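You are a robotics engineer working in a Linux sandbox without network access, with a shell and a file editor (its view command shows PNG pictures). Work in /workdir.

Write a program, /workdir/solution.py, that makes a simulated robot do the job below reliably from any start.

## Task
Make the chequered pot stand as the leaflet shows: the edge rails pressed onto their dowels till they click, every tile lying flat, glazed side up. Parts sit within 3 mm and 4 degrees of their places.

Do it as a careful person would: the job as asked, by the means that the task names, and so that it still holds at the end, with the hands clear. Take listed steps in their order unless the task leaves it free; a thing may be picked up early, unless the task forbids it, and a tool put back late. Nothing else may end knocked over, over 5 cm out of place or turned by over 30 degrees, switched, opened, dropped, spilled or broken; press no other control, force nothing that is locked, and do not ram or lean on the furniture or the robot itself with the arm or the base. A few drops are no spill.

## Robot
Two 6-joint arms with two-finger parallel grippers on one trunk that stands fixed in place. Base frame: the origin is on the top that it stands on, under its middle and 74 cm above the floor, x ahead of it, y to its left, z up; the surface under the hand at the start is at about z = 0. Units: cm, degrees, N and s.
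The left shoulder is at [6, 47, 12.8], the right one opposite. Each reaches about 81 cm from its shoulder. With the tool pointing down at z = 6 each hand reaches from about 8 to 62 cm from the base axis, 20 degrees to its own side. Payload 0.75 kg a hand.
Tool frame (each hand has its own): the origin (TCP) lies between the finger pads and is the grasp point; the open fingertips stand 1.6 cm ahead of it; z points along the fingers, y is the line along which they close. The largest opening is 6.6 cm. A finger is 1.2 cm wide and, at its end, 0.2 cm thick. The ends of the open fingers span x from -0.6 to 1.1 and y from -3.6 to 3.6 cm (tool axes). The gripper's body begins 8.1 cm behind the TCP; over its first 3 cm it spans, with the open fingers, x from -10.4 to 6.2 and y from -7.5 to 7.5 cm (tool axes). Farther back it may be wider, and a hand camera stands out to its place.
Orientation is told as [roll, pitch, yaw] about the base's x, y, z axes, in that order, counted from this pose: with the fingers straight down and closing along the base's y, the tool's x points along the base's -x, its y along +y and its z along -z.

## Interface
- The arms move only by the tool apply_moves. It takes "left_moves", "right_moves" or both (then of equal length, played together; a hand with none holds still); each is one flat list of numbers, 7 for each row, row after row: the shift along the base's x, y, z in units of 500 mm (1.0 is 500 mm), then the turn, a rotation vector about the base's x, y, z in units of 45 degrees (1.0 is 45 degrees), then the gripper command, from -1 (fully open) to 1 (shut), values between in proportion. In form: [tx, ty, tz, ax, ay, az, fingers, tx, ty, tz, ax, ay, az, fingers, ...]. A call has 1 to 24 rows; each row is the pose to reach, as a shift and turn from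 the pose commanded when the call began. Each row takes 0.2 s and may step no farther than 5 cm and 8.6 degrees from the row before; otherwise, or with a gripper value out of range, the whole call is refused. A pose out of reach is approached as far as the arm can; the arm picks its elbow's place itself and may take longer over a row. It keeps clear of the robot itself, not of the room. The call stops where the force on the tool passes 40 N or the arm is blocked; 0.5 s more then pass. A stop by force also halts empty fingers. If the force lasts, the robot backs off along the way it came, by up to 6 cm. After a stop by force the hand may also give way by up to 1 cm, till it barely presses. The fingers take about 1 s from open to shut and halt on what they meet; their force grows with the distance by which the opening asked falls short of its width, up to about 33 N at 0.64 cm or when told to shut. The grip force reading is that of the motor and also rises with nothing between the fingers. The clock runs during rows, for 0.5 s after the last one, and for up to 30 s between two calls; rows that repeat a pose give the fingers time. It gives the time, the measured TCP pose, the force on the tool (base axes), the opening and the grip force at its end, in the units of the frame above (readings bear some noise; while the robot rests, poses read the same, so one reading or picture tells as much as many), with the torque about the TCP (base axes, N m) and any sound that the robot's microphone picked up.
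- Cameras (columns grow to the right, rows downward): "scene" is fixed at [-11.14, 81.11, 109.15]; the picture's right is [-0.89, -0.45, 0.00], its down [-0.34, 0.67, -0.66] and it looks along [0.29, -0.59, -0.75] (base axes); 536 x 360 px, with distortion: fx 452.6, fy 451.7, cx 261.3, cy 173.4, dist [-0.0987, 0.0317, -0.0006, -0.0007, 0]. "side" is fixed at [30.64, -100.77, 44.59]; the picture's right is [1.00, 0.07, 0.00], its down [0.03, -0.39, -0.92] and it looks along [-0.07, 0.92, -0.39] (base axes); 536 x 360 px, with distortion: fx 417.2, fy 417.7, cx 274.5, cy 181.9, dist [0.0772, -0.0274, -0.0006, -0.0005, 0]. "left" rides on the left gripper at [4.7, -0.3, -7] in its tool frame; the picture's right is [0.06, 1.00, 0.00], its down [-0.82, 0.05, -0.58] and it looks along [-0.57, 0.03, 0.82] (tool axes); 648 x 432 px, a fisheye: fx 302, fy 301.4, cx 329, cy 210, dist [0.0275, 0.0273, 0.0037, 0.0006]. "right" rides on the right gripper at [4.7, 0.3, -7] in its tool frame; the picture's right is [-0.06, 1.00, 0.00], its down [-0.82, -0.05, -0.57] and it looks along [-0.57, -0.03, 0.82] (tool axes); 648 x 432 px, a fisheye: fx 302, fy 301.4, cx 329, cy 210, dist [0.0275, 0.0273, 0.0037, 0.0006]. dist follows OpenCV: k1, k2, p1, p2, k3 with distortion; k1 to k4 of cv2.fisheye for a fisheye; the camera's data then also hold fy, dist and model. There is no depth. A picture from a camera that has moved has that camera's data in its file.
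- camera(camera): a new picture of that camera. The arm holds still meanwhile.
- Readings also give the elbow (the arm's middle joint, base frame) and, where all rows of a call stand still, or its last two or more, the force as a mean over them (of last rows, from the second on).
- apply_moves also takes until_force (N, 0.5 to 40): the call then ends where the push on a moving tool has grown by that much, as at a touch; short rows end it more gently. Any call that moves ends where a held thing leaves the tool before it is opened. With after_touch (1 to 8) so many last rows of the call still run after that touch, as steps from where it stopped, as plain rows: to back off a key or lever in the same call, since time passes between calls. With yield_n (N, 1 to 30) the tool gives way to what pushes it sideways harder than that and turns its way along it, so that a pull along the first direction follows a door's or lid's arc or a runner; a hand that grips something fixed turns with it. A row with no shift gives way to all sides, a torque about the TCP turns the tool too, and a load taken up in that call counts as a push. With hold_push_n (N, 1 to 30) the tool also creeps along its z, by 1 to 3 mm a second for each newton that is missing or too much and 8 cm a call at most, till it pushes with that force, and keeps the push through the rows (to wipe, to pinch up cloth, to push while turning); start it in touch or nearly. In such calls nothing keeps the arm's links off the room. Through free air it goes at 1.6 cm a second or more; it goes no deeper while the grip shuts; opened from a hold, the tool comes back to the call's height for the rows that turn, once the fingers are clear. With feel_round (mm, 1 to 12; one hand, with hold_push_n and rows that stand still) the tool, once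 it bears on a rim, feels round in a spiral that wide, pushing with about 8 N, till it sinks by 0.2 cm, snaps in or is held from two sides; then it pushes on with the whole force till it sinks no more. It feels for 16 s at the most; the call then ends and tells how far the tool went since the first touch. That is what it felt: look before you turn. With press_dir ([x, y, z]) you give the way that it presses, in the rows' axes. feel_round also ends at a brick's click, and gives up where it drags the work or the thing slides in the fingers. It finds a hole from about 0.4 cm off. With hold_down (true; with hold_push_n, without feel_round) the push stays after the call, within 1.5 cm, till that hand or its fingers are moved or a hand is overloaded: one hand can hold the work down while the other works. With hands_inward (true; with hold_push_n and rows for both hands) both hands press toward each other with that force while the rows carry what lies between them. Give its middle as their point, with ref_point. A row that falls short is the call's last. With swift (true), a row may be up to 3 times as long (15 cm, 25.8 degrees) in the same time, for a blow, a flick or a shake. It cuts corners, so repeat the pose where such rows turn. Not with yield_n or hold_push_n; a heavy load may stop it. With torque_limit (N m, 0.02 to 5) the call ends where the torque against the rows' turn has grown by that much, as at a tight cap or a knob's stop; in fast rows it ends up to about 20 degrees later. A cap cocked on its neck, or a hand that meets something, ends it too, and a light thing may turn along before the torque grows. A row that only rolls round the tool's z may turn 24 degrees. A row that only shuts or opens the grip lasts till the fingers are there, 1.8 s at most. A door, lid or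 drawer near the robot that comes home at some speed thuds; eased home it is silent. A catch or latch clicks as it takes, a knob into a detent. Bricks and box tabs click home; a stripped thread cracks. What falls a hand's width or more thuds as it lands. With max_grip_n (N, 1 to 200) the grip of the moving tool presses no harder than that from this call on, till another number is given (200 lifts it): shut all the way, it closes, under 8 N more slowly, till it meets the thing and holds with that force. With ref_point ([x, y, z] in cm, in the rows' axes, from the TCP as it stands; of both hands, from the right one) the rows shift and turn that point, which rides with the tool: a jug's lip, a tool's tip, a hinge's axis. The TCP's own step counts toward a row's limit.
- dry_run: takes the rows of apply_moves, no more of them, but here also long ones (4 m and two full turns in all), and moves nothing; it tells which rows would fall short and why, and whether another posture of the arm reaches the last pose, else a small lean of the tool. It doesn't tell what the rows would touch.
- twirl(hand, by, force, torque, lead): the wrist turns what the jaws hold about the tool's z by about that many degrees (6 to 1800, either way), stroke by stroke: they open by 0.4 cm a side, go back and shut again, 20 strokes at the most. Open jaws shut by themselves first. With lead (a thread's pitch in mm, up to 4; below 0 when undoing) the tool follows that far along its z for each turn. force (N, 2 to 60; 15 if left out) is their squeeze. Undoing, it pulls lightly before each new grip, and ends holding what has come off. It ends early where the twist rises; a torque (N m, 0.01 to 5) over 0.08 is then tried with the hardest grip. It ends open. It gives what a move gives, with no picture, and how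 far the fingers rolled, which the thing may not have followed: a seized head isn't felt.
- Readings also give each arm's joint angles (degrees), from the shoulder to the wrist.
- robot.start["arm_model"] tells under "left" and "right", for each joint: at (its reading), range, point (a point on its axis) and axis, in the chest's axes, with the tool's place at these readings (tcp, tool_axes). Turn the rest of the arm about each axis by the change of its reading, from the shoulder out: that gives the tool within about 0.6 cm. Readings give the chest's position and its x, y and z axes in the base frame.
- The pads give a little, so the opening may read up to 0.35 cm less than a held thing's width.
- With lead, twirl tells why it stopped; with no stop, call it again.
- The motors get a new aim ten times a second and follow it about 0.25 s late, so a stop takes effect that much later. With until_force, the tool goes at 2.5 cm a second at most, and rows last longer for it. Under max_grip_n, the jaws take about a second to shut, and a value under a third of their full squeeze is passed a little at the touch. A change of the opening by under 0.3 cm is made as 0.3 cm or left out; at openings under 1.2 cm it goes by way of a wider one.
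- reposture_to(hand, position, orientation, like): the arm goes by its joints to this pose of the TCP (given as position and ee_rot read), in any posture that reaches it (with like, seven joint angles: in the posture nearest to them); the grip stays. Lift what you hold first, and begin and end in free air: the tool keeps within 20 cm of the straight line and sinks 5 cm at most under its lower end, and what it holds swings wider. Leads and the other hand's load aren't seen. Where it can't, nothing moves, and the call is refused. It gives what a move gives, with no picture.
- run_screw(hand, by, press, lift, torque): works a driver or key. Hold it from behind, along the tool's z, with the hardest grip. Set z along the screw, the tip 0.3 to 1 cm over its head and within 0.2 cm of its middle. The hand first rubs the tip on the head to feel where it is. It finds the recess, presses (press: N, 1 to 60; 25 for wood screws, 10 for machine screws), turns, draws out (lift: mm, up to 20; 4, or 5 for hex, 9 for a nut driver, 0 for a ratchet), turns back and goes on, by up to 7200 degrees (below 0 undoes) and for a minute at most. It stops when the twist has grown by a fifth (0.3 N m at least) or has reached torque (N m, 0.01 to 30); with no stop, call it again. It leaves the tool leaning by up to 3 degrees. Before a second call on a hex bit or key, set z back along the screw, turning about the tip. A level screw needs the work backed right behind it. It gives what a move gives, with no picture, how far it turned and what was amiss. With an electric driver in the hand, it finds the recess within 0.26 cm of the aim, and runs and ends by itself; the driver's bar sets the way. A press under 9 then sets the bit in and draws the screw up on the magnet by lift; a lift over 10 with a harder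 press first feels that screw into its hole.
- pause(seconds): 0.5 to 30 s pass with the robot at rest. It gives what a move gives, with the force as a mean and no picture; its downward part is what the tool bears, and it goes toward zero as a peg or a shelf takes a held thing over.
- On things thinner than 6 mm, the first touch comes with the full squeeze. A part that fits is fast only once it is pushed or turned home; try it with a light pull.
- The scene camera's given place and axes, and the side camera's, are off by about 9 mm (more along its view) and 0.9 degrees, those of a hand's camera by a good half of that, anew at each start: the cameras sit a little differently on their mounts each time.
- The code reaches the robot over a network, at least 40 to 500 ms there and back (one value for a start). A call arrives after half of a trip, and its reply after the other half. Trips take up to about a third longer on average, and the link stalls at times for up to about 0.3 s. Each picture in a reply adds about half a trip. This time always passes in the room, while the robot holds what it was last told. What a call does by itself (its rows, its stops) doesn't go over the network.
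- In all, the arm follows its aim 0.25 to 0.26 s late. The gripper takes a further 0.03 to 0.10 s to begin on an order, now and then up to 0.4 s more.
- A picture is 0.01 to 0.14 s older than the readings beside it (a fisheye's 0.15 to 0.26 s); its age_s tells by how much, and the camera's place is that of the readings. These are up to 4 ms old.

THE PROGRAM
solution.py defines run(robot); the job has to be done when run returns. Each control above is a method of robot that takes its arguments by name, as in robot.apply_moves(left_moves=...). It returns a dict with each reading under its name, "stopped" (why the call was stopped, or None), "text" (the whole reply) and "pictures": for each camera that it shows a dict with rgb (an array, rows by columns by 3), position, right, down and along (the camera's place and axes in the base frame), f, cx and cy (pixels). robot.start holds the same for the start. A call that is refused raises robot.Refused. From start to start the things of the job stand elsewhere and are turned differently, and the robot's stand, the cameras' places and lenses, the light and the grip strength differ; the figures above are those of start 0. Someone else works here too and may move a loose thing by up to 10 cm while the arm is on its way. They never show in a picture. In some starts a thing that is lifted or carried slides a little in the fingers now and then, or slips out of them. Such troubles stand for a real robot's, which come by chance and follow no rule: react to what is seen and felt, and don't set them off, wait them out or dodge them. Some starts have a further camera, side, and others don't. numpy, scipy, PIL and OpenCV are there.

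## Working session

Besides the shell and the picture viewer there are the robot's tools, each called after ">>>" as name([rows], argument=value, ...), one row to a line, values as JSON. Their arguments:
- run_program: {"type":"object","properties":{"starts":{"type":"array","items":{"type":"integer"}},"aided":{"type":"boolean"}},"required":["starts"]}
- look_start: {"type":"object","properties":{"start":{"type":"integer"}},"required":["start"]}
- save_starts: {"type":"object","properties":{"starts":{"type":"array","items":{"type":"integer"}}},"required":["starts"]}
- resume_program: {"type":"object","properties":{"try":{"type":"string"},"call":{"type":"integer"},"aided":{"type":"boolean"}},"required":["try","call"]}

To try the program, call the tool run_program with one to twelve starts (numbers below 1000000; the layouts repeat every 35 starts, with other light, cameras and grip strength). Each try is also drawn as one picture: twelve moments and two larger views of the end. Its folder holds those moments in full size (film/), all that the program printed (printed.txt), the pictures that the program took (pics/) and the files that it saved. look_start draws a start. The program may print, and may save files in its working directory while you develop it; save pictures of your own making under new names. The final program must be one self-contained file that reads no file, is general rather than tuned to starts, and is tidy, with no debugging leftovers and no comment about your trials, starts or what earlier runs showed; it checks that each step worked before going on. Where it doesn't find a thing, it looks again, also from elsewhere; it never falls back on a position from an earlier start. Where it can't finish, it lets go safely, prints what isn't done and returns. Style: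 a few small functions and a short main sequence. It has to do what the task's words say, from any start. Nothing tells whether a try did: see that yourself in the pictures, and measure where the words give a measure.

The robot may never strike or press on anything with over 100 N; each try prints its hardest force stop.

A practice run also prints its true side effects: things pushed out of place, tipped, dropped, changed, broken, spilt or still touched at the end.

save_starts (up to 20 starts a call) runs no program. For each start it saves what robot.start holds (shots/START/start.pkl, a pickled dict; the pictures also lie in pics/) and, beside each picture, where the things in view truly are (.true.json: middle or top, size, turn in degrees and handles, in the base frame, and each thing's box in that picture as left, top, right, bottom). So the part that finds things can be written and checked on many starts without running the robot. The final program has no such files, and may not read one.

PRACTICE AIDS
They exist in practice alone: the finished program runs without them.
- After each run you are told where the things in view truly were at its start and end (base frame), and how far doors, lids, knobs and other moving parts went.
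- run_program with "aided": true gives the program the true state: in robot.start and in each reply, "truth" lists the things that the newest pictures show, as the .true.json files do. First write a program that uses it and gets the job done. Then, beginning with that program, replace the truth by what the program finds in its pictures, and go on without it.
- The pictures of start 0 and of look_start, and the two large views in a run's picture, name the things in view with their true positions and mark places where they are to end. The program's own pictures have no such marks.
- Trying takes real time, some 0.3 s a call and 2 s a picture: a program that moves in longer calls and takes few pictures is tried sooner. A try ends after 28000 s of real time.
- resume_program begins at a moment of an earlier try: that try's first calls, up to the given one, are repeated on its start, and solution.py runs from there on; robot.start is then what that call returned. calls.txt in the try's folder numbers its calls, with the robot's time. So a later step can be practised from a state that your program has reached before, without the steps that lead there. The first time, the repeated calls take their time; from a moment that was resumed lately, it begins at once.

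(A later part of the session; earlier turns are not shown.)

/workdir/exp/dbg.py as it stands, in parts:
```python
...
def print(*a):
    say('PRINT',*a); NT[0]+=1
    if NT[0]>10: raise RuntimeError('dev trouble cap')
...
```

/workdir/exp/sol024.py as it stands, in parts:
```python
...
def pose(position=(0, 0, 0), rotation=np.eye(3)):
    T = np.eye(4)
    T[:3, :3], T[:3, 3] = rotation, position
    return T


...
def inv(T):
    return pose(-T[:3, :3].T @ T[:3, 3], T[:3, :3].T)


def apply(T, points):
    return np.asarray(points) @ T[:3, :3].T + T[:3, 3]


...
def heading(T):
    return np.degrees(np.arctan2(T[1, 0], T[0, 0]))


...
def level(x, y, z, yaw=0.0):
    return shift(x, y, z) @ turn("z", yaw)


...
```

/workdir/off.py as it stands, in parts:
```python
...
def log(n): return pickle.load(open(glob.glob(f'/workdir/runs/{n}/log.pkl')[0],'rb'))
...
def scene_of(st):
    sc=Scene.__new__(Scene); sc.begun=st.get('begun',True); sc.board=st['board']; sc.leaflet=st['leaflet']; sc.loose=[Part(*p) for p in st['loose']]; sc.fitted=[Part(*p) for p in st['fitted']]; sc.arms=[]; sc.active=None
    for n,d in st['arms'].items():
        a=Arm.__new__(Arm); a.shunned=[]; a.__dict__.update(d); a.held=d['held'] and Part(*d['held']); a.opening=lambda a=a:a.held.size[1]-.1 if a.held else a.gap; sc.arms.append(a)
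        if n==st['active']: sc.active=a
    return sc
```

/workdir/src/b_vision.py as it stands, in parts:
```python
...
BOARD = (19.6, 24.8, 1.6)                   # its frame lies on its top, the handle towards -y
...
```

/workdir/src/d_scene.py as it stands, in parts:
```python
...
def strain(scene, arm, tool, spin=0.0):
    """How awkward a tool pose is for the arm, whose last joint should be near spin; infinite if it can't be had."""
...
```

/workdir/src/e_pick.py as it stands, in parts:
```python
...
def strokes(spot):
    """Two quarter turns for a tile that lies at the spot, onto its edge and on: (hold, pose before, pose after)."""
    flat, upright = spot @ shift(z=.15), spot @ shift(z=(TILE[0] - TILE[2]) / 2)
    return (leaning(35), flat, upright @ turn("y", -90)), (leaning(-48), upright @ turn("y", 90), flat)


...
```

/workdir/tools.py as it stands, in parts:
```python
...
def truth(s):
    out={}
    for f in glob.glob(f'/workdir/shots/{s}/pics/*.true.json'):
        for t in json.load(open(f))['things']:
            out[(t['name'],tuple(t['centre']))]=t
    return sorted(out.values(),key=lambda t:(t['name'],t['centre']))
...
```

```bash
cd /workdir && cat src/e_pick.py
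```

```text
# ---------------------------------------------------------------- choosing and taking a part

LEANS = {20: 0, 14: .2, 8: .4, 28: .6, 0: .8}   # leans of the tool (degrees), with how little they are liked
TIP = corners((1.3, 0, 0), (.35, 0, 1.6))       # the corners of the fingertips, in the tool's frame


def cost_of(option):
    return option[0]


def bite(kind, hold):
    """How far the fingertips reach below a part's top; hold is the tool's pose in the part's frame."""
    return SIZE[kind][2] / 2 - apply(hold, TIP)[:, 2].min()


def leaning(lean):
    """The tool's pose with the middle of its fingertips at the origin."""
    return DOWN @ turn("y", lean) @ shift(*-TIP.mean(0))


def grip(kind, lean, along=0.0):
    """A hold by the very top of a part's sides, which leaves the fingers clear of ribs and neighbours."""
    hold = shift(along) @ leaning(lean)
    return shift(z=bite(kind, hold) - (.6 if is_tile(kind) else .68)) @ hold


def holds(kind):
    """(how little it is liked, hold). A rail is best held off its middle, where the camera sees a hole close by."""
    offsets = {"long": {3: 0, 5: .5, 0: 2}, "short": {0: 0, 2: .4}}.get(kind, {0: 0})
    return [(cost + extra, grip(kind, lean, along)) for lean, cost in LEANS.items() for along, extra in offsets.items()]


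def quarters(kind):
    return [turn("z", angle) for angle in range(0, 360, 90 if is_tile(kind) else 180)]


def opening_for(kind):
    return 6.2 if is_tile(kind) else 3.8


def crowded(scene, part, tool):
    """Whether the open fingers would come down on the board or on another part."""
    half = opening_for(part.kind) / 2
    tips = apply(tool, [(x, side * (half + y), z) for side in (1, -1) for x in (-.3, 1)
                        for y, z in ((0, 1.6), (.3, 1.6), (.7, .6))])
    boxes = [(other.pose, other.size) for other in scene.others(part)]
    boxes.append((scene.board @ shift(z=-BOARD[2] / 2), np.array(BOARD)))
    return any((abs(apply(inv(T), tips)) < size / 2 + (.25, .25, .05)).all(1).any() for T, size in boxes)


def best_pick(scene, arm, part, hold, spin=0.0):
    """(cost, the part's pose turned as it is to be gripped)"""
    options = [(strain(scene, arm, T @ hold, spin) + strain(scene, arm, shift(z=7) @ T @ hold, spin) / 4
                + 20 * crowded(scene, part, T @ hold), T) for T in (part.pose @ Q for Q in quarters(part.kind))]
    return min(options, key=cost_of)


def best_hold(scene, arm, part):
    """(cost, hold)"""
    return min(((cost + best_pick(scene, arm, part, hold)[0], hold) for cost, hold in holds(part.kind)), key=cost_of)


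def best_drop(scene, arm, kind, goal, hold):
    """(cost, the quarter turn of the goal that suits the arm)"""
    spin = arm.angles()[5] if arm.held else 0.0
    options = [(strain(scene, arm, goal @ Q @ hold, spin) + strain(scene, arm, shift(z=5) @ goal @ Q @ hold, spin) / 4, Q)
               for Q in quarters(kind)]
    return min(options, key=cost_of)


def choose(scene, places):
    """The next job: (arm, part, hold, place). The place is None if the part has to go to the other arm first."""
    kind = places[0].kind
    parts = scene.lying(kind)
    if not parts:
        raise Trouble(f"no {NAME[kind]} is to be found")
    ways = [(arm, cost, hold) for arm in scene.arms for cost, hold in holds(kind)]
    pick = np.array([[cost + best_pick(scene, arm, part, hold)[0] for arm, cost, hold in ways] for part in parts])
    drop = np.array([[best_drop(scene, arm, kind, scene.board @ place.pose, hold)[0] for arm, _, hold in ways]
                     for place in places])
    direct = pick[:, None] + drop
    relayed = pick.min(1)[:, None] + drop.min(1) + 6
    cost = np.minimum(np.minimum(direct.min(2), relayed), 1e3)
    pairs = zip(*linear_sum_assignment(cost))
    i, j = min(pairs, key=lambda ij: (not scene.on_board(parts[ij[0]]), cost[ij] > 15,
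                                      ways[pick[ij[0]].argmin()][0] is not scene.active, cost[ij]))
    if cost[i, j] >= 1e3:
        scene.loose.remove(parts[i])
        raise Trouble(f"no arm can bring a {NAME[kind]} to its place")
    if direct[i, j].min() <= relayed[i, j]:
        arm, _, hold = ways[direct[i, j].argmin()]
        return arm, parts[i], hold, places[j]
    arm, _, hold = ways[pick[i].argmin()]
    return arm, parts[i], hold, None


def see_again(scene, arm, part):
    """Bring a loose part's pose up to date, or strike it off if it isn't there."""
    view = arm.look()
    seen, share = measure_loose(view, part, scene.others(part))
    if share < .8:
        fits = [measure_loose(view, other, scene.others(part))
                for other in find_parts(view, part.kind, part.pose[:2, 3], 5, part.pose[2, 3])]
        seen, share = max([(seen, share)] + [fit for fit in fits if distance(fit[0], part.pose) < 2.5], key=lambda fit: fit[1])
    if share < SURE:
        scene.loose.remove(part)
        raise Trouble(f"the {NAME[part.kind]} isn't where it was")
    part.pose = seen


def holding(arm):
    return abs(arm.opening() + .1 - arm.held.size[1]) < .35


def grasp(arm, kind, T):
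    gap = arm.gap
    arm.fingers(0)
    arm.held = Part(kind, inv(arm.tool()) @ T)
    if not holding(arm):
        arm.held = None
        arm.shunned.append(arm.tool())
        arm.fingers(gap)
        raise Trouble(f"the fingers missed the {NAME[kind]}")


def release(arm, gap):
    arm.held = None
    arm.rise(-.6)
    arm.fingers(gap)
    arm.rise(2.2)


def see_held(arm, view, just_taken=False):
    """Bring the held part's pose in the fingers up to date; it may have slid."""
    part = in_fingers(arm, view)[0]
    give = np.array((0, .15, 0, 4, 0, 4) if just_taken else (0, .004, 0, .7, 0, .7))    # against the pads
    seen, share = measure(view, part, give + (.6, 0, .5, 0, 6, 0))
    if not just_taken:
        unmoved = view.share(part.pose, view.in_sight(lambda eye: part_edges(part.kind, eye))(part.pose))
        if unmoved > share - .05:
            seen = part.pose
    if share < .7:
        slid = [measure(view, part, 1.5 * give + (1, 0, 1, 0, 20, 0), start=part.pose @ shift(x, 0, z) @ turn("y", angle))
                for x in (-.6, 0, .6) for z in (0, -.4) for angle in (-12, 0, 12)]
        seen, share = max([(seen, share + .05)] + slid, key=lambda fit: fit[1])
    if share < .5 or not holding(arm):
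        raise Trouble(f"the {NAME[part.kind]} doesn't sit well in the fingers")
    arm.held.pose = inv(view.tool) @ seen


def pick_up(scene, arm, part, hold, place):
    """Take a part so that the wrist needs to turn little on the way to the board."""
    goal = scene.board @ (place.pose if place else level(0, 0, 1, 90))
    spin = arm.joints_for(goal @ best_drop(scene, arm, part.kind, goal, hold)[1] @ hold)[5]

    def above(height):
        cost, T = best_pick(scene, arm, part, hold, spin)
        if cost == np.inf:
            raise Trouble(f"the {NAME[part.kind]} lies awkwardly")
        return shift(z=max(height - 1.5, 0)) @ T @ shift(z=min(height, 1.5)) @ hold

    spin = arm.joints_for(above(0))[5]      # from here on, keep to the side that was chosen
    arm.gap = opening_for(part.kind)
    for _ in range(3):
        go(scene, arm, above(6))
        see_again(scene, arm, part)
        if angle(above(6), arm.tool()) < 12:
            break
    arm.glide(above(2.6), .9)
    for _ in range(3):
        arm.glide(above(1.5))
        see_again(scene, arm, part)
        miss = difference(above(1.5), arm.tool())
        if np.linalg.norm(miss[:3]) < .7 and np.linalg.norm(miss[3:]) < 6:
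            break
        go(scene, arm, above(3.5))
    arm.settle(above(0), .16, 3)
    taken = best_pick(scene, arm, part, hold, spin)[1]
    scene.begun, arm.origin = True, taken
    scene.loose.remove(part)
    grasp(arm, part.kind, taken)
    arm.travel(shift(z=4.5) @ arm.tool(), speed=1.5)
    see_held(arm, arm.look(), True)


# ---------------------------------------------------------------- laying a part aside, and turning a tile over

def cramped(scene, spot):
    return sum(8 * max(8.5 - distance(spot, part.pose), 0)**2 for part in scene.loose)


def free_spot(scene, arm, taker):
    """Where the held part can lie so that the taker gets it again: before the board or, a rail, on its ribs.
    If there is no room, where it came from."""
    kind, hold = arm.held.kind, inv(arm.held.pose)
    if is_tile(kind):
        spots = [scene.board @ level(-14.5, y, .6 - BOARD[2], yaw) for y in range(-30, 31, 3) for yaw in (0, 45)]
    else:
        spots = [scene.board @ level(x, y, 1.05, 90) for x in (-4.9, 0, 4.9) for y in ((-2, 0, 2) if kind == "short" else (0,))]
    cost, spot = min(((best_drop(scene, arm, kind, spot, hold)[0] + best_hold(scene, taker, Part(kind, spot))[0]
                       + cramped(scene, spot), spot) for spot in spots), key=cost_of)
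    return arm.origin if cost > 100 else spot @ best_drop(scene, arm, kind, spot, hold)[1]


def come_down(scene, arm, tool):
    go(scene, arm, shift(z=4.5) @ tool, 2.5)
    for height in (3, 1.4):
        arm.glide(shift(z=height) @ tool, .9)
    arm.glide(tool)


def put_down(scene, arm, taker):
    part = Part(arm.held.kind, free_spot(scene, arm, taker))
    come_down(scene, arm, part.pose @ inv(arm.held.pose))
    scene.loose.append(part)
    release(arm, opening_for(part.kind))


def strokes(spot):
    """Two quarter turns for a tile that lies at the spot, onto its edge and on: (hold, pose before, pose after)."""
    flat, upright = spot @ shift(z=.15), spot @ shift(z=(TILE[0] - TILE[2]) / 2)
    return (leaning(35), flat, upright @ turn("y", -90)), (leaning(-48), upright @ turn("y", 90), flat)


def turning_spot(scene, arm):
    """Where on the mat, beside the board, the arm can best turn a tile over."""
    spots = [scene.board @ level(x, y * arm.side, .6 - BOARD[2], yaw)
             for x in (-8, -4, 0, 4, 8) for y in (28, 32, 36) for yaw in range(0, 360, 15)]
    return min(spots, key=lambda spot: cramped(scene, spot) + sum(
        strain(scene, arm, T @ hold) for hold, *poses in strokes(spot) for T in poses))


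def turn_over(scene, part):
    """Bring the glaze of an upturned tile to the top, and look how it lies then."""
    _, hold, arm = min((best_hold(scene, arm, part) + (arm,) for arm in scene.arms), key=cost_of)
    pick_up(scene, arm, part, hold, None)
    spot, hold = turning_spot(scene, arm), inv(arm.held.pose)
    come_down(scene, arm, spot @ best_drop(scene, arm, part.kind, spot, hold)[1] @ hold)
    release(arm, OPEN)
    arm.origin = spot
    for hold, before, after in strokes(spot):
        come_down(scene, arm, before @ hold)
        grasp(arm, part.kind, before)
        come_down(scene, arm, after @ inv(arm.held.pose))
        release(arm, OPEN)
    look_round(scene, arm, [(*spot[:2, 3], 45)])
```

```bash
cd /workdir && cat src/f_fit.py src/g_main.py; cat exp/dbg.py
```

```text
# ---------------------------------------------------------------- fitting a part

DOWEL, RIDGE = 1.05, .5     # heights over the board that a rail and a tile have to pass
FEEL = [(0, 0), (1, 0), (-1, 0), (0, 1), (0, -1), (1, 1), (2.2, 0), (1, -1), (-1, -1), (-2.2, 0), (-1, 1)]


def line_up(scene, arm, place, rim, twist=0.0):
    """Steer the held part over its place by sight. Returns the tool's pose with the part level with the rim."""
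    cost, quarter = best_drop(scene, arm, place.kind, scene.board @ place.pose, inv(arm.held.pose))
    if cost == np.inf:
        raise Trouble(f"the {NAME[place.kind]} can't be fitted as it is held")

    def above(board, height):
        return board @ shift(z=height) @ place.pose @ quarter @ turn("z", twist) @ inv(arm.held.pose)

    board, height = scene.board, 4.5
    for _ in range(7):
        if height > 3:
            go(scene, arm, above(board, height), 2.5)
        else:
            arm.glide(above(board, height + .8), .9)
            arm.glide(above(board, height))
        view, aimed = arm.look(), above(board, height)
        see_held(arm, view)
        board = see_board(scene, arm, view)
        if board is None:
            board, height = locate_board(scene, arm), 4.5
        elif distance(above(board, height), aimed) < (1.5 if height > 3 else .5):
            if height < 3:
                ready = arm.raised(above(board, rim), .35)
                arm.settle(ready, .07 if is_tile(place.kind) else .06, 6)
                if abs(difference(ready, arm.tool())[2]) < .3:
                    return above(board, rim)
            height = 1.8
    raise Trouble(f"the {NAME[place.kind]} can't be lined up")


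def sink(arm, touch, depth):
    """Lower the tool below its pose at the rim. While the part is caught there, slide it about under a light load."""
    drift, wind = np.zeros(3), 0.0
    for spot in FEEL:
        for _ in range(3):
            arm.push(pose(drift) @ arm.raised(touch, -depth), wind)
            miss = difference(touch, arm.tool())[:3]
            if miss[2] > .6 * depth or arm.value("force")[2] > 22:
                return miss[2] > .6 * depth
            wind = min(wind + .15, max(.9 - depth, 0))
            miss = (miss + (touch @ DOWN)[:3, :2] @ spot * .15) * (1, 1, 0)
            size = np.linalg.norm(miss)
            drift += miss * np.clip(1.3 * size, .1, .25) / size
            if size < .06:
                break
    return False


def inspect(scene, place, view):
    """A part's pose from its place, as a shift and turn; None if it isn't seen there."""
    board = see_board(scene, scene.active, view, [Part(place.kind, scene.board @ place.pose)])
    if board is None:
        return None
    part = Part(place.kind, board @ place.pose)
    spread = (.5, .5, .3, 5, 5, 5) if is_tile(place.kind) else (.5, .5, .3, 1, 3, 2)
    seen, share = measure(view, part, spread, scene.others(place))
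    if is_tile(place.kind) and distance(seen, part.pose) < .35 and abs(seen[2, 3] - part.pose[2, 3]) < .6:
        seen = measure(view, part, (.5, .5, .03, .7, .7, 5), scene.others(place))[0]    # a free slant blurs the shift
    return to_vector(inv(part.pose) @ seen) if share > .5 else None


def back_off(arm):
    arm.gap = OPEN
    arm.travel(shift(z=3.5) @ arm.tool(), speed=1.5)
    return arm.look()


def handiest(scene, part, turned=False):
    """The arm that best lays its fingertips on a part's top, and its pose there; turned asks for another side."""
    options = []
    for arm in scene.arms:
        for lean, cost in LEANS.items():
            hold = grip(part.kind, lean)
            for touch in (part.pose @ Q @ shift(z=bite(part.kind, hold)) @ hold for Q in quarters(part.kind)):
                swing = angle(touch, arm.tool())
                change = swing / 60 + 8 * (turned and swing < 45) if arm is scene.active else 6
                options.append((cost + change + max(strain(scene, arm, shift(z=z) @ touch) for z in (0, 6)), arm, touch))
    cost, arm, touch = min(options, key=cost_of)
    if cost == np.inf:
        raise Trouble(f"no arm reaches the {NAME[part.kind]}")
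    return arm, touch


def look_at(scene, place, turned=False):
    arm, touch = handiest(scene, Part(place.kind, scene.board @ place.pose), turned)
    arm.gap = OPEN
    go(scene, arm, shift(z=5) @ touch)
    return arm.look()


def fingertips_on(scene, part):
    """Bring shut fingertips just over the part's top. Returns the arm and its pose where they touch it."""
    arm, touch = handiest(scene, part)
    arm.gap = 0
    go(scene, arm, shift(z=4) @ touch)
    arm.glide(shift(z=1.4) @ touch, .9)
    arm.settle(arm.raised(touch, .4), .15, 3)
    return arm, touch


def press(scene, rail, along):
    """Press a rail with the fingertips, harder and harder, until it clicks or the force is spent."""
    clicks = scene.clicks()
    arm, touch = fingertips_on(scene, Part(rail.kind, scene.board @ rail.pose @ shift(along * HOLE[rail.kind], 0, .2)))
    wind, force = .2, np.zeros(3)
    while scene.clicks() <= clicks and force[2] < 32 and np.linalg.norm(force) < 35 and wind < 14:
        wind += .6 if np.linalg.norm(force) < 27 else .3
        arm.push(touch, wind)
        force = arm.value("force")
    arm.rise(2.5)


def press_home(scene):
    """Press the rails, those near the hand first, until there have been as many clicks as there are rails."""
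    rails = sorted(scene.rails(), key=lambda rail: distance(scene.board @ rail.pose, scene.active.tool()))
    for count, (along, rail) in enumerate(itertools.product((0, .6, -.6), rails)):
        if scene.clicks() >= len(rails):
            return
        if count and see_board(scene, scene.active, back_off(scene.active)) is None:
            locate_board(scene, scene.active)
        press(scene, rail, along)


def seat_rail(scene, place, view):
    """Press a rail home if it sits on its dowels. Tells whether it does."""
    off = inspect(scene, place, view)
    if off is None:
        off = inspect(scene, place, look_at(scene, place, True))
    in_line = off is not None and abs(off[0]) < .4 and abs(off[1]) < .25 and abs(off[5]) < 2
    if not in_line and scene.clicks() <= len(scene.rails()):
        return False
    scene.fitted.append(place)
    press_home(scene)
    if scene.clicks() < len(scene.rails()):
        off = inspect(scene, place, look_at(scene, place))
        if off is None or off[2] > .7 or abs(off[4]) > 2:
            scene.fitted.remove(place)
    return place in scene.fitted


def fit_rail(scene, arm, place):
    for twist in (0, .7, -.7):
        if sink(arm, line_up(scene, arm, place, DOWEL, twist), .7):
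            break
        arm.rise(1.5)
    else:
        raise Trouble(f"the {NAME[place.kind]} doesn't go onto its dowels")
    arm.push(arm.tool())
    release(arm, 2.6)
    if not seat_rail(scene, place, back_off(arm)):
        raise Trouble(f"the {NAME[place.kind]} isn't on its dowels")


def lies_flat(off, slack):
    """A tile can only ride on a rib if a corner of it stands out over the rib's crest."""
    corner = abs(off[:2]).max() + TILE[0] / 2 * np.radians(abs(off[5]))
    return corner < .16 * slack and off[2] < .3 and np.hypot(*off[3:5]) < 3


def nudge(scene, place, off):
    """Draw a tile that rides on a rib down into its pocket, with the fingertips on its glaze."""
    tile = scene.board @ place.pose @ from_vector(off)
    arm, touch = fingertips_on(scene, Part(place.kind, level(*tile[:3, 3], heading(tile))))
    arm.push(touch, .6)
    way = (scene.board @ place.pose - tile)[:3, 3] * (1, 1, 0)
    goal = pose(way * (1 + .12 / (np.linalg.norm(way) + .01))) @ arm.tool()
    drift = np.zeros(3)
    for _ in range(4):
        drift += difference(goal, arm.tool())[:3] * (1, 1, 0)
        arm.push(pose(drift) @ touch, .8)
    arm.rise(2.5)


def bed_tile(scene, place, view):
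    """Help a tile into its pocket if it isn't quite in. Tells whether it lies there."""
    for slack in (1, 1.1, 1.2, 1.25, 1.3, 1.35):
        off = inspect(scene, place, view)
        if off is None:
            view = look_at(scene, place, True)
        elif lies_flat(off, slack):
            scene.fitted.append(place)
            return True
        elif np.hypot(*off[:2]) < 1.5:
            nudge(scene, place, off)
            view = back_off(scene.active)
        else:
            break
    return False


def lay_tile(scene, arm, place):
    clicks, touch = scene.clicks(), line_up(scene, arm, place, RIDGE)
    sink(arm, touch, RIDGE - np.clip(bite(place.kind, inv(arm.held.pose)) - .36, .22, .4))
    release(arm, 4.95)
    if not bed_tile(scene, place, back_off(arm)):
        raise Trouble(f"the {NAME[place.kind]} doesn't lie in its pocket")
    scene.unchecked.append(place)
    if scene.clicks() < clicks:
        press_home(scene)


# ---------------------------------------------------------------- the job

def nearly_in(scene, part, place):
    offs = [inv(scene.board @ place.pose @ Q) @ part.pose for Q in quarters(place.kind)]
    return part.kind == place.kind and any(np.linalg.norm(off[:3, 3]) < 1.3 and abs(heading(off)) < 8 for off in offs)


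def finish(scene, part, place):
    """Work in a part that already lies over its place, without lifting it. Tells whether that worked."""
    view = look_at(scene, place)
    scene.loose.remove(part)
    if not (bed_tile if is_tile(part.kind) else seat_rail)(scene, place, view):
        scene.loose.append(part)
        return False
    if is_tile(part.kind):
        scene.unchecked.append(place)
    return True


def fit_next(scene):
    """Bring a part of the kind whose turn it is to its place, or on its way there."""
    kind = scene.open_places()[0].kind
    places = [place for place in scene.open_places() if place.kind == kind]
    search(scene, kind)
    if is_tile(kind) and not scene.lying(kind) and scene.lying("clay"):
        return turn_over(scene, scene.lying("clay")[0])
    if any(nearly_in(scene, *pair) and finish(scene, *pair) for pair in itertools.product(scene.loose, places)):
        return
    arm, part, hold, place = choose(scene, places)
    pick_up(scene, arm, part, hold, place)
    if place is None:
        put_down(scene, arm, scene.arms[arm is scene.arms[0]])
    elif is_tile(kind):
        lay_tile(scene, arm, place)
    else:
        fit_rail(scene, arm, place)


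def check_next(scene):
    """Look once more at the nearest tile that has been laid."""
    place = min(scene.unchecked, key=lambda place: distance(scene.board @ place.pose, scene.active.tool()))
    view = look_at(scene, place)
    scene.unchecked.remove(place)
    scene.fitted.remove(place)
    if not bed_tile(scene, place, view):
        raise Trouble(f"a {NAME[place.kind]} has come out of its pocket")


def assemble(scene):
    """One step of the work. True while there is more to do."""
    if scene.open_places():
        fit_next(scene)
    elif scene.unchecked:
        check_next(scene)
    else:
        press_home(scene)
        return False
    return True


def free_hand(scene):
    """Lift the working hand clear, and lay down what it still holds."""
    arm = scene.active
    if arm.held and not holding(arm):
        arm.held = None
    arm.rise(2)
    if arm.held:
        put_down(scene, arm, arm)
    arm.gap = OPEN


def recover(scene):
    """Free the hand and see what has become of the board and of things near the hand."""
    arm = scene.active
    spot = arm.tool()[:2, 3]
    free_hand(scene)
    if scene.leaflet is not None:
        if distance(arm.tool(), scene.board) < 25:
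            locate_board(scene, arm)
        look_round(scene, arm, [(*spot, 45)])


def persist(scene, step):
    """Repeat a step while it has more to do, and after setbacks unless there are too many in a row."""
    setbacks = 0
    for _ in range(70):
        try:
            if setbacks:
                recover(scene)
            if not step(scene):
                return
            setbacks = 0
        except Trouble as trouble:
            print(f"Setback: {trouble}.")
            setbacks += 1
            if setbacks > 7:
                break
    raise Trouble("the work doesn't get on")


def withdraw(scene):
    if scene.active:
        free_hand(scene)
        park(scene, scene.active)


def report(scene):
    missing = [NAME[place.kind] for place in scene.open_places()]
    faults = [f"{missing.count(name)} x {name} not fitted" for name in NAME.values() if name in missing]
    if scene.clicks() < len(scene.rails()):
        faults.append(f"{len(scene.rails()) - scene.clicks()} x rail not clicked home")
    print("Not done: " + ", ".join(faults) + "." if faults else "All rails have clicked and all tiles lie flat.")


def run(robot):
    scene = Scene(robot)
    for steps in ((calibrate, survey, assemble), (withdraw,)):
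        try:
            for step in steps:
                persist(scene, step)
        except Trouble as trouble:
            print(f"Giving up: {trouble}.")
    report(scene)


# ---- development wrapper
import pickle, time, traceback, copy, sys
LOG=[]; OUT=open('out.txt','w'); np.set_printoptions(linewidth=200,suppress=True,precision=2)
SC=[None]; TRUTH=[None]; NP=[0]; NC=[0]; NOW=[0]
def say(*a): OUT.write(' '.join([f'[{NC[0]} {NOW[0]}]']+[str(x) for x in a])+'\n'); OUT.flush()
NT=[0]
def print(*a):
    say('PRINT',*a); NT[0]+=1
    if NT[0]>10: raise RuntimeError('dev trouble cap')
def snap():
    s=SC[0]
    if s is None: return None
    return dict(begun=s.begun,unchecked=len(s.unchecked),board=s.board,leaflet=s.leaflet,loose=[(p.kind,p.pose) for p in s.loose],fitted=[(p.kind,p.pose) for p in s.fitted],active=s.active and s.active.name,
      arms={a.name:dict({k:copy.copy(v) for k,v in a.__dict__.items() if k not in('robot','reply','held')},held=a.held and (a.held.kind,a.held.pose.copy())) for a in s.arms})
class Rb:
    def __init__(s,r): s.r=r; s.start=r.start; s.Refused=r.Refused
    def apply_moves(s,**k):
        R=s.r.apply_moves(**k); NC[0]+=1; NOW[0]=R['time']
        if R['time']>2000: raise RuntimeError('dev time cap')
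        for k in R:
            if 'reach' in k: say('   !!',k,R[k])
        if R.get('heard') or R['stopped']: say('   !!',R.get('heard'),(R['stopped'] or '')[:150])
        return R
    def camera(s,**k):
        s.last=s.r.camera(**k); NC[0]+=1; NP[0]+=1; TRUTH[0]=s.last.get('truth')
        if s.last.get('heard'): say('   !! camera heard',s.last['heard'])
        return s.last
def stack(): return '>'.join(f.name for f in traceback.extract_stack() if f.name in TRACK)
_play=Arm.play; _look=Arm.look
def play(self,poses):
    try: _play(self,poses)
    finally: LOG.append(dict(tag='play',call=NC[0],n=self.name,aim=self.aim,read=self.read(),tool=self.tool(),bias=self.bias.copy(),reply={k:v for k,v in self.reply.items() if k not in('truth','pictures','text')},rows=len(poses),where=stack()))
def look(self):
    v=_look(self); r=self.robot.last; pic=dict(r['pictures'][self.name]); pic['rgb']=cv2.imencode('.png',pic['rgb'])[1]
    LOG.append(dict(tag='pic',call=NC[0],k=NP[0],n=self.name,pic=pic,pose=v.pose,tool=v.tool,read=v.read,gap=self.opening()+(.1 if self.held else 0),truth=TRUTH[0],held=self.held and (self.held.kind,self.held.pose.copy()),where=stack(),time=NOW[0],scene=snap()))
    return v
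Arm.play=play; Arm.look=look
_init=Scene.__init__
def init(self,robot): _init(self,robot); SC[0]=self
Scene.__init__=init
def dump(): pickle.dump(LOG,open('log.pkl','wb'))
TRACK={'calibrate','survey','search','pick_up','put_down','line_up','sink','press','nudge','recover','back_off','release','locate_board','settle','park','check_next','look_at'}
def wrap(name,after=None,before=None):
    f=globals()[name]
    def g(*a,**k):
        if before: before(*a,**k)
        r=f(*a,**k)
        if after: after(r,*a,**k)
        return r
    globals()[name]=g
def near(T):
    if not TRUTH[0]: return ''
    t=min(TRUTH[0],key=lambda t:np.linalg.norm(T[:3,3]-t['centre'])); return f"truth {t['name'][:5]} {t['centre']} yaw {t['yaw']} tilt {t['tilt']}"
wrap('fit_errors',lambda r,s,g:say('calib',round(r,2),len(g),to_vector(s.board)[[0,1,5]],*[(a.error,round(a.mount_share,2)) for a in s.arms]))
wrap('survey',lambda r,s:say('survey',{k:sum(p.kind==k for p in s.loose) for k in SIZE}))
wrap('look_round',lambda r,s,a,sp,*k:len(sp)==1 and say(' look_round',a.name,np.round(sp[0]),{k:sum(p.kind==k for p in s.loose) for k in SIZE}))
wrap('assemble',before=lambda s:LOG.append(dict(tag='step',call=NC[0],scene=snap())))
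wrap('choose',lambda r,s,p:say('JOB',r[0].name,r[1].kind,r[1].pose[:3,3],'tilt',round(tilt(r[1].pose)),'->',r[3] and r[3].pose[:2,3],'lean',round(to_vector(r[2]@DOWN)[4]),'x',r[2][0,3].round(1)))
wrap('pick_up',lambda r,s,a,p,h,pl:say('  held pic',NP[0],'tilt was',round(tilt(p.pose)),to_vector(h@a.held.pose),'bite',round(bite(p.kind,inv(a.held.pose)),2),a.opening()))
_held=see_held
def see_held(arm,view,just_taken=False):
    b=arm.held.pose; _held(arm,view,just_taken); d=to_vector(inv(b)@arm.held.pose)
    if not just_taken and (abs(d[:3]).max()>.1 or abs(d[3:]).max()>1): say('  held changed pic',NP[0],d)
_mb=measure_board; LASTQ=[0]
def measure_board(*a,**k):
    r=_mb(*a,**k); LASTQ[0]=max(LASTQ[0],r[1]); return r
_sb=see_board
def see_board(scene,arm,view,*a):
    b=scene.board; LASTQ[0]=0; r=_sb(scene,arm,view,*a)
    if r is None or LASTQ[0]<.7 or distance(r,b)>.25: say('  board pic',NP[0],round(LASTQ[0],2),r is not None and difference(r,b))
    return r
wrap('line_up',lambda r,s,a,p,rim,*k:say('  lined',difference(a.tool(),a.raised(r,.35))))
_sink=sink
def sink(arm,touch,depth):
    n=NC[0]; r=_sink(arm,touch,depth); say('  sink',r,'steps',NC[0]-n,'depth',round(depth,2),difference(arm.tool(),touch)[:3],arm.value('force')); return r
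wrap('inspect',lambda r,s,p,v:say('  inspect pic',NP[0],r,near(s.board@p.pose)))
wrap('press',lambda r,s,p,al:say('  pressed',al,s.clicks(),[e['reply'][s.active.name+'_force'] for e in LOG if e['tag']=='play' and e['where'].endswith('press') and e['n']==s.active.name][-2]))
wrap('nudge',lambda r,s,p,o:say('  NUDGED'))
_run=run
def run(robot):
    try: _run(Rb(robot))
    except BaseException: say(traceback.format_exc()); raise
    finally: say('END cpu',round(time.process_time())); dump()
def tiles_near(x,y): return [(t['name'][:5],t['centre'],t['yaw'],t['tilt']) for t in TRUTH[0] or [] if np.hypot(t['centre'][0]-x,t['centre'][1]-y)<7]
wrap('turn_over',lambda r,s,p:say('  TURNED',s.active.origin[:2,3],tiles_near(*s.active.origin[:2,3]),[(q.kind,q.pose[:3,3]) for q in s.loose if distance(q.pose,s.active.origin)<7]),before=lambda s,p:say('TURN',p.kind,p.pose[:3,3]))
TRACK|={'turn_over','come_down'}
_rp=lambda s,**k:(lambda R:(say('REPOSTURE',k,R['text'][:600].replace('\n',' | ')),R)[1])(s.r.reposture_to(**k))
Rb.reposture_to=_rp
```

```bash
cd /workdir; cat off.py; cat exp/e7.py; ls runs | tail -20; ls exp
```

```text
import pickle,sys
import glob
for f in ('a_geometry','b_vision','b2_find','c_arm','d_scene','e_pick','f_fit','g_main'): exec(open(f'/workdir/src/{f}.py').read())
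from tools import sheet,load,truth,zoom,gam
np.set_printoptions(linewidth=200,suppress=True,precision=2)
class Fake:
    def __init__(s,start): s.start=start
def draw(v,T,edges,k=1.0,im=None,col=(255,0,0)):
    if im is None: im=cv2.resize((255*(v.image/255.)**.7).astype(np.uint8),None,fx=k,fy=k,interpolation=cv2.INTER_CUBIC)
    for p in v.project(T,edges.points): cv2.circle(im,tuple(int(a*8) for a in np.clip((p+.5)*k-.5,-1e4,1e4)),8,col,-1,cv2.LINE_AA,3)
    return im
def logview(e):
    pic=dict(e['pic'])
    if pic['rgb'].ndim<3: pic['rgb']=cv2.imdecode(pic['rgb'],1)
    v=View(pic); v.pose=e['pose']; v.tool=e['tool']; v.read=e['read']; v.mask_fingers(v.tool,e['gap']); return v
def log(n): return pickle.load(open(glob.glob(f'/workdir/runs/{n}/log.pkl')[0],'rb'))
def pics(n): return {e['k']:e for e in log(n) if e['tag']=='pic'}
def scene_of(st):
    sc=Scene.__new__(Scene); sc.begun=st.get('begun',True); sc.board=st['board']; sc.leaflet=st['leaflet']; sc.loose=[Part(*p) for p in st['loose']]; sc.fitted=[Part(*p) for p in st['fitted']]; sc.arms=[]; sc.active=None
    for n,d in st['arms'].items():
        a=Arm.__new__(Arm); a.shunned=[]; a.__dict__.update(d); a.held=d['held'] and Part(*d['held']); a.opening=lambda a=a:a.held.size[1]-.1 if a.held else a.gap; sc.arms.append(a)
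        if n==st['active']: sc.active=a
    return sc
TODO=[1,-1]
def assemble(scene):
    scene.begun=True
    if scene.lying('clay'): turn_over(scene,scene.lying('clay')[0]); return True
    if not TODO: return False
    side=TODO.pop()
    turn_over(scene,min([p for p in scene.loose if is_tile(p.kind)],key=lambda p:distance(p.pose,shift(30,30*side)@scene.board@shift(-37))))
    return True
_cd=come_down
def come_down(scene,arm,tool):
    _cd(scene,arm,tool); say('   down',difference(arm.tool(),tool),arm.value('force')); arm.look()
023_start5
023_start6
023_start7
023_start8
024_start10
024_start11
024_start12
024_start13
024_start14
024_start15
024_start16
024_start17
024_start19
024_start33
024_start7
024_start9
025_start3
025_start33
025_start7
025_start9
base.py
dbg.py
e1.py
e2.py
e3.py
e4.py
e5.py
e6.py
e7.py
e8.py
e9.py
kin.py
plancheck.py
showheld.py
showtile.py
sol020.py
sol021.py
sol023.py
sol024.py
```

View /workdir/start0/pics/000_scene.png

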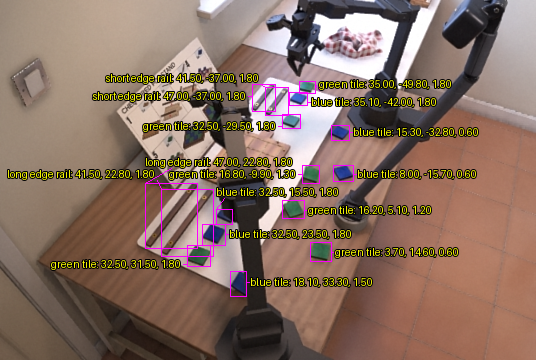

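```bash
cd /workdir && cat exp/plancheck.py; cat tools.py | head -40; python3 - <<'E'
from off import *
import json
import matplotlib
E
python3 - <<'E'
from off import *
L=log('025_start9')
st=[e for e in L if e['tag']=='step'][1]['scene']
sc=scene_of(st)
print(sc.board[:3,3],heading(sc.board))
for p in sc.loose: print(p.kind,apply(inv(sc.board),p.pose[:3,3]))
for arm in sc.arms:
  print(arm.name)
  for x in range(-16,13,4):
    row=[]
    for y in range(16,45,4):
        c=min(sum(strain(sc,arm,T@hold) for hold,*poses in strokes(sc.board@level(x,y*arm.side,.6-BOARD[2],yaw)) for T in poses) for yaw in range(0,360,15))
        row.append(c)
    print(x,np.array(row))
E
```

```text
exec(open('/workdir/off.py').read())
import time
# offline plan check over all layouts, with routes
L=log('019_start0'); st=[e for e in L if e['tag']=='step'][0]['scene']
worst=[]
_route=route
def check(sc,arm,a,b,tag):
    a,b=(shift(z=max(CARRY-T[2,3],0))@T for T in (a,b))
    ts=route(sc,arm,a,b,3); m=np.array([margins(sc,arm,T)[1:] for T in ts])
    q=np.array([arm.joints_for(T) for T in ts])
    worst.append((m[:,0].min(),m[:,1].min(),len(ts),abs(np.diff(q,axis=0)).max(),tag))
t0=time.time(); relays=0
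for s in range(35):
    sc=scene_of(st); sc.begun=False; tr=truth(s); sc.fitted=[]; sc.loose=[]; sc.active=None
    for a in sc.arms: a.error=a.error*0; a.held=None
    for t in tr:
        k=t['name'].split()[0]
        if k in SIZE: sc.loose.append(Part(k,level(*t['centre'],t['yaw']+(90 if k=='short' else 0))))
    yb=round([p for p in sc.loose if p.kind=='long'][0].pose[1,3]-27.8); sc.board=level(37,yb,2.8); sc.leaflet=shift(52.2,yb-2)
    at={a:shift(27,42*a.side,22)@DOWN for a in sc.arms}
    while sc.open_places():
        pl=sc.open_places(); pl=[p for p in pl if p.kind==pl[0].kind]
        arm,part,hold,place=choose(sc,pl)
        if sc.active not in (None,arm): o=sc.active; check(sc,o,at[o],shift(27,42*o.side,22)@DOWN,(s,'park')); at[o]=shift(27,42*o.side,22)@DOWN
        sc.active=arm; spin=0
        g=sc.board@(place.pose if place else level(0,0,1,90)); spin=arm.joints_for(g@best_drop(sc,arm,part.kind,g,hold)[1]@hold)[5]
        c,T=best_pick(sc,arm,part,hold,spin); P=shift(z=6)@T@hold
        check(sc,arm,at[arm],P,(s,'to',part.kind,round(c,1))); sc.loose.remove(part); arm.held=Part(part.kind,inv(hold)); arm.angles=lambda q=arm.joints_for(P):q
        if place: g=sc.board@place.pose; c,Q=best_drop(sc,arm,part.kind,g,hold); D=g@Q@hold; sc.fitted.append(place)
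        else: spot=free_spot(sc,arm,sc.arms[arm is sc.arms[0]]); D=spot@hold; sc.loose.append(Part(part.kind,spot)); relays+=1; c=0
        check(sc,arm,P,shift(z=4.5)@D,(s,'carry',part.kind,round(c,1),round(arm.joints_for(D)[5]-arm.joints_for(P)[5]))); arm.held=None; at[arm]=shift(z=4)@D
print(time.time()-t0,relays,len(worst))
for key in (0,1): 
    for w in sorted(worst,key=lambda w:w[key])[:6]: print(np.round(w[:4],1),w[4])
for w in sorted(worst,key=lambda w:-w[3])[:3]: print(np.round(w[:4],1),w[4])
print(sorted([w[4][3] for w in worst if len(w[4])>3])[-10:]); print(sorted([abs(w[4][4]) for w in worst if len(w[4])>4 and w[4][2] in('long','short')])[-10:])
print([w[4] for w in worst if len(w[4])>4 and abs(w[4][4])>120][:12])
import pickle, json, glob, numpy as np, cv2
from PIL import Image
def load(s): return pickle.load(open(f'/workdir/shots/{s}/start.pkl','rb'))
def truth(s):
    out={}
    for f in glob.glob(f'/workdir/shots/{s}/pics/*.true.json'):
        for t in json.load(open(f))['things']:
            out[(t['name'],tuple(t['centre']))]=t
    return sorted(out.values(),key=lambda t:(t['name'],t['centre']))
def sheet(ims,cols,path,scale=1):
    h=max(i.shape[0] for i in ims); w=max(i.shape[1] for i in ims)
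    rows=(len(ims)+cols-1)//cols
    o=np.zeros((rows*h,cols*w,3),np.uint8)
    for k,i in enumerate(ims): o[k//cols*h:k//cols*h+i.shape[0],k%cols*w:k%cols*w+i.shape[1]]=i
    if scale!=1: o=cv2.resize(o,None,fx=scale,fy=scale,interpolation=cv2.INTER_CUBIC if scale>1 else cv2.INTER_AREA)
    Image.fromarray(o).save(path)
def pic(path): return np.array(Image.open(path).convert('RGB'))
def zoom(im,x0,y0,w,h,k): return cv2.resize(np.ascontiguousarray(im[y0:y0+h,x0:x0+w]),None,fx=k,fy=k,interpolation=cv2.INTER_CUBIC)
def gam(im,g=0.6): return (255*(im/255.)**g).astype(np.uint8)
def gridzoom(im,x0,y0,w,h,k,step=20):
    z=zoom(im,x0,y0,w,h,k).copy()
    for x in range((x0//step+1)*step,x0+w,step):
        X=int((x-x0+.5)*k); cv2.line(z,(X,0),(X,8),(255,0,0),1); cv2.putText(z,str(x),(X-10,20),0,0.4,(255,0,0),1)
        for y in range((y0//step+1)*step,y0+h,step): cv2.circle(z,(X,int((y-y0+.5)*k)),1,(255,0,0),-1)
    for y in range((y0//step+1)*step,y0+h,step): cv2.putText(z,str(y),(0,int((y-y0+.5)*k)+4),0,0.4,(255,0,0),1)
    return zTraceback (most recent call last):
  File "<stdin>", line 3, in <module>
ModuleNotFoundError: No module named 'matplotlib'
Traceback (most recent call last):
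  File "<stdin>", line 3, in <module>
IndexError: list index out of range
```

```bash
cd /workdir && python3 - <<'E'
from off import *
L=log('025_start9')
st=[e for e in L if e['tag']=='pic' and 'turn_over' in e['where']][0]['scene']
sc=scene_of(st)
print(sc.board[:3,3],heading(sc.board))
for p in sc.loose: print(p.kind,apply(inv(sc.board),p.pose[:3,3]))
for arm in sc.arms:
  print(arm.name, list(range(16,45,4)))
  for x in range(-16,13,4):
    row=[]
    for y in range(16,45,4):
        c=min(sum(strain(sc,arm,T@hold) for hold,*poses in strokes(sc.board@level(x,y*arm.side,.6-BOARD[2],yaw)) for T in poses) for yaw in range(0,360,15))
        row.append(c)
    print(x,np.array(row))
E
python3 - <<'E'
from off import *
import collections
# tile centres (board frame) with z, over layouts
rows=[]
for s in range(35):
    tr=truth(s)
    yb=round([t for t in tr if t['name'].startswith('long')][0]['centre'][1]-27.8)
    for t in tr:
        if 'tile' in t['name']: rows.append((t['centre'][0]-37,t['centre'][1]-yb,t['centre'][2],t['tilt'],yb))
rows=np.array(rows); on=rows[(rows[:,2]>1.75)&(rows[:,3]<1)]
print('on mat: x',on[:,0].min(),on[:,0].max(),'y',on[:,1].min(),on[:,1].max())
tl=rows[rows[:,3]>3]; print(np.round(tl[np.argsort(tl[:,1])],0)[::3])
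E
```

```text
[37.37 -5.01  2.8 ] 0.3469397965378764
blue [-2.5  28.84 -1.27]
blue [-4.48 20.52 -1.23]
green [-20.34  14.83  -1.63]
long [10.  27.9 -1.1]
long [ 4.5  27.89 -1.09]
green [-1.57 40.8  -1.29]
blue [-21.    24.77  -1.87]
green [-19.51  37.16  -1.19]
blue [-15.69  -5.16  -1.19]
green [ -4.64 -24.48  -1.12]
green [-15.81 -15.94  -1.13]
blue [-12.01 -29.23  -1.17]
short [  4.32 -32.03  -0.9 ]
green [ -4.72 -35.89  -0.86]
short [  9.85 -32.11  -1.06]
blue [  5.12 -45.91  -1.4 ]
right [16, 20, 24, 28, 32, 36, 40, 44]
-16 [ 22.12  21.84  21.56  21.32  21.05 132.27    inf    inf]
-12 [22.16 22.06 21.86 21.59 21.42 21.23 21.16 21.22]
-8 [22.31 22.19 22.03 21.98 21.75 21.69 21.58 21.6 ]
-4 [22.29 22.23 22.24 22.13 22.04 22.   21.94 21.95]
0 [22.26 22.31 22.31 22.22 22.26 22.17 22.18 22.16]
4 [22.4  22.32 22.27 22.28 22.34 22.25 22.31 22.26]
8 [22.48 22.24 22.24 22.3  22.29 22.27 22.34 22.28]
12 [27.15 22.48 22.24 22.27 22.32 22.27 22.3  22.24]
left [16, 20, 24, 28, 32, 36, 40, 44]
-16 [22.21 22.11 21.99 21.86 21.55 21.2  20.86 91.49]
-12 [22.15 22.14 22.15 21.95 21.76 21.58 21.28 21.07]
-8 [22.16 22.22 22.14 22.05 22.04 21.79 21.71 21.49]
-4 [22.26 22.18 22.14 22.17 22.09 21.99 21.96 21.82]
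0 [22.19 22.15 22.16 22.23 22.13 22.14 22.08 22.03]
4 [23.99 22.38 22.27 22.18 22.15 22.21 22.14 22.14]
8 [29.97 22.4  22.23 22.16 22.15 22.24 22.16 22.17]
12 [  inf 25.73 22.44 22.32 22.32 22.21 22.15 22.16]
on mat: x -17.9 7.700000000000003 y -44.9 40.7
[[ -0. -46.   1.  16.  -5.]
 [  2. -46.   2.  16.  -5.]
 [  4. -46.   2.  18.   5.]
 [-10. -46.   2.  20.   5.]
 [  5. -46.   2.  25.   0.]
 [-16. -46.   2.  20.   5.]
 [  4. -45.   2.  21.   0.]
 [-20. -40.   1.  14.   5.]
 [-21. -31.   1.  12.   5.]
 [-21. -24.   1.  12.   0.]
 [-20. -22.   1.  13.   5.]
 [-20. -20.   1.  13.   5.]
 [-19. -17.   1.  18.  -5.]
 [-18. -10.   2.  23.   5.]
 [-18.  -6.   2.  26.  -5.]
 [-19.  -4.   1.  19.   0.]
 [-19.   1.   2.  19.   5.]
 [-19.   6.   2.  20.   5.]
 [-20.   9.   1.  15.   5.]
 [-19.  12.   1.  17.   0.]
 [-20.  16.   1.  15.   5.]
 [-19.  21.   2.  18.  -5.]
 [ 15.  24.   1.  19.   5.]
 [-20.  24.   1.  17.  -5.]
 [-18.  29.   2.  19.   5.]
 [-20.  34.   1.  14.   0.]
 [-20.  37.   1.  17.  -5.]
 [-18.  40.   2.  20.  -5.]
 [-14.  42.   2.  21.   5.]
 [ -4.  42.   2.  26.   0.]
 [ -4.  42.   2.  17.  -5.]
 [-13.  42.   1.  15.  10.]]
```

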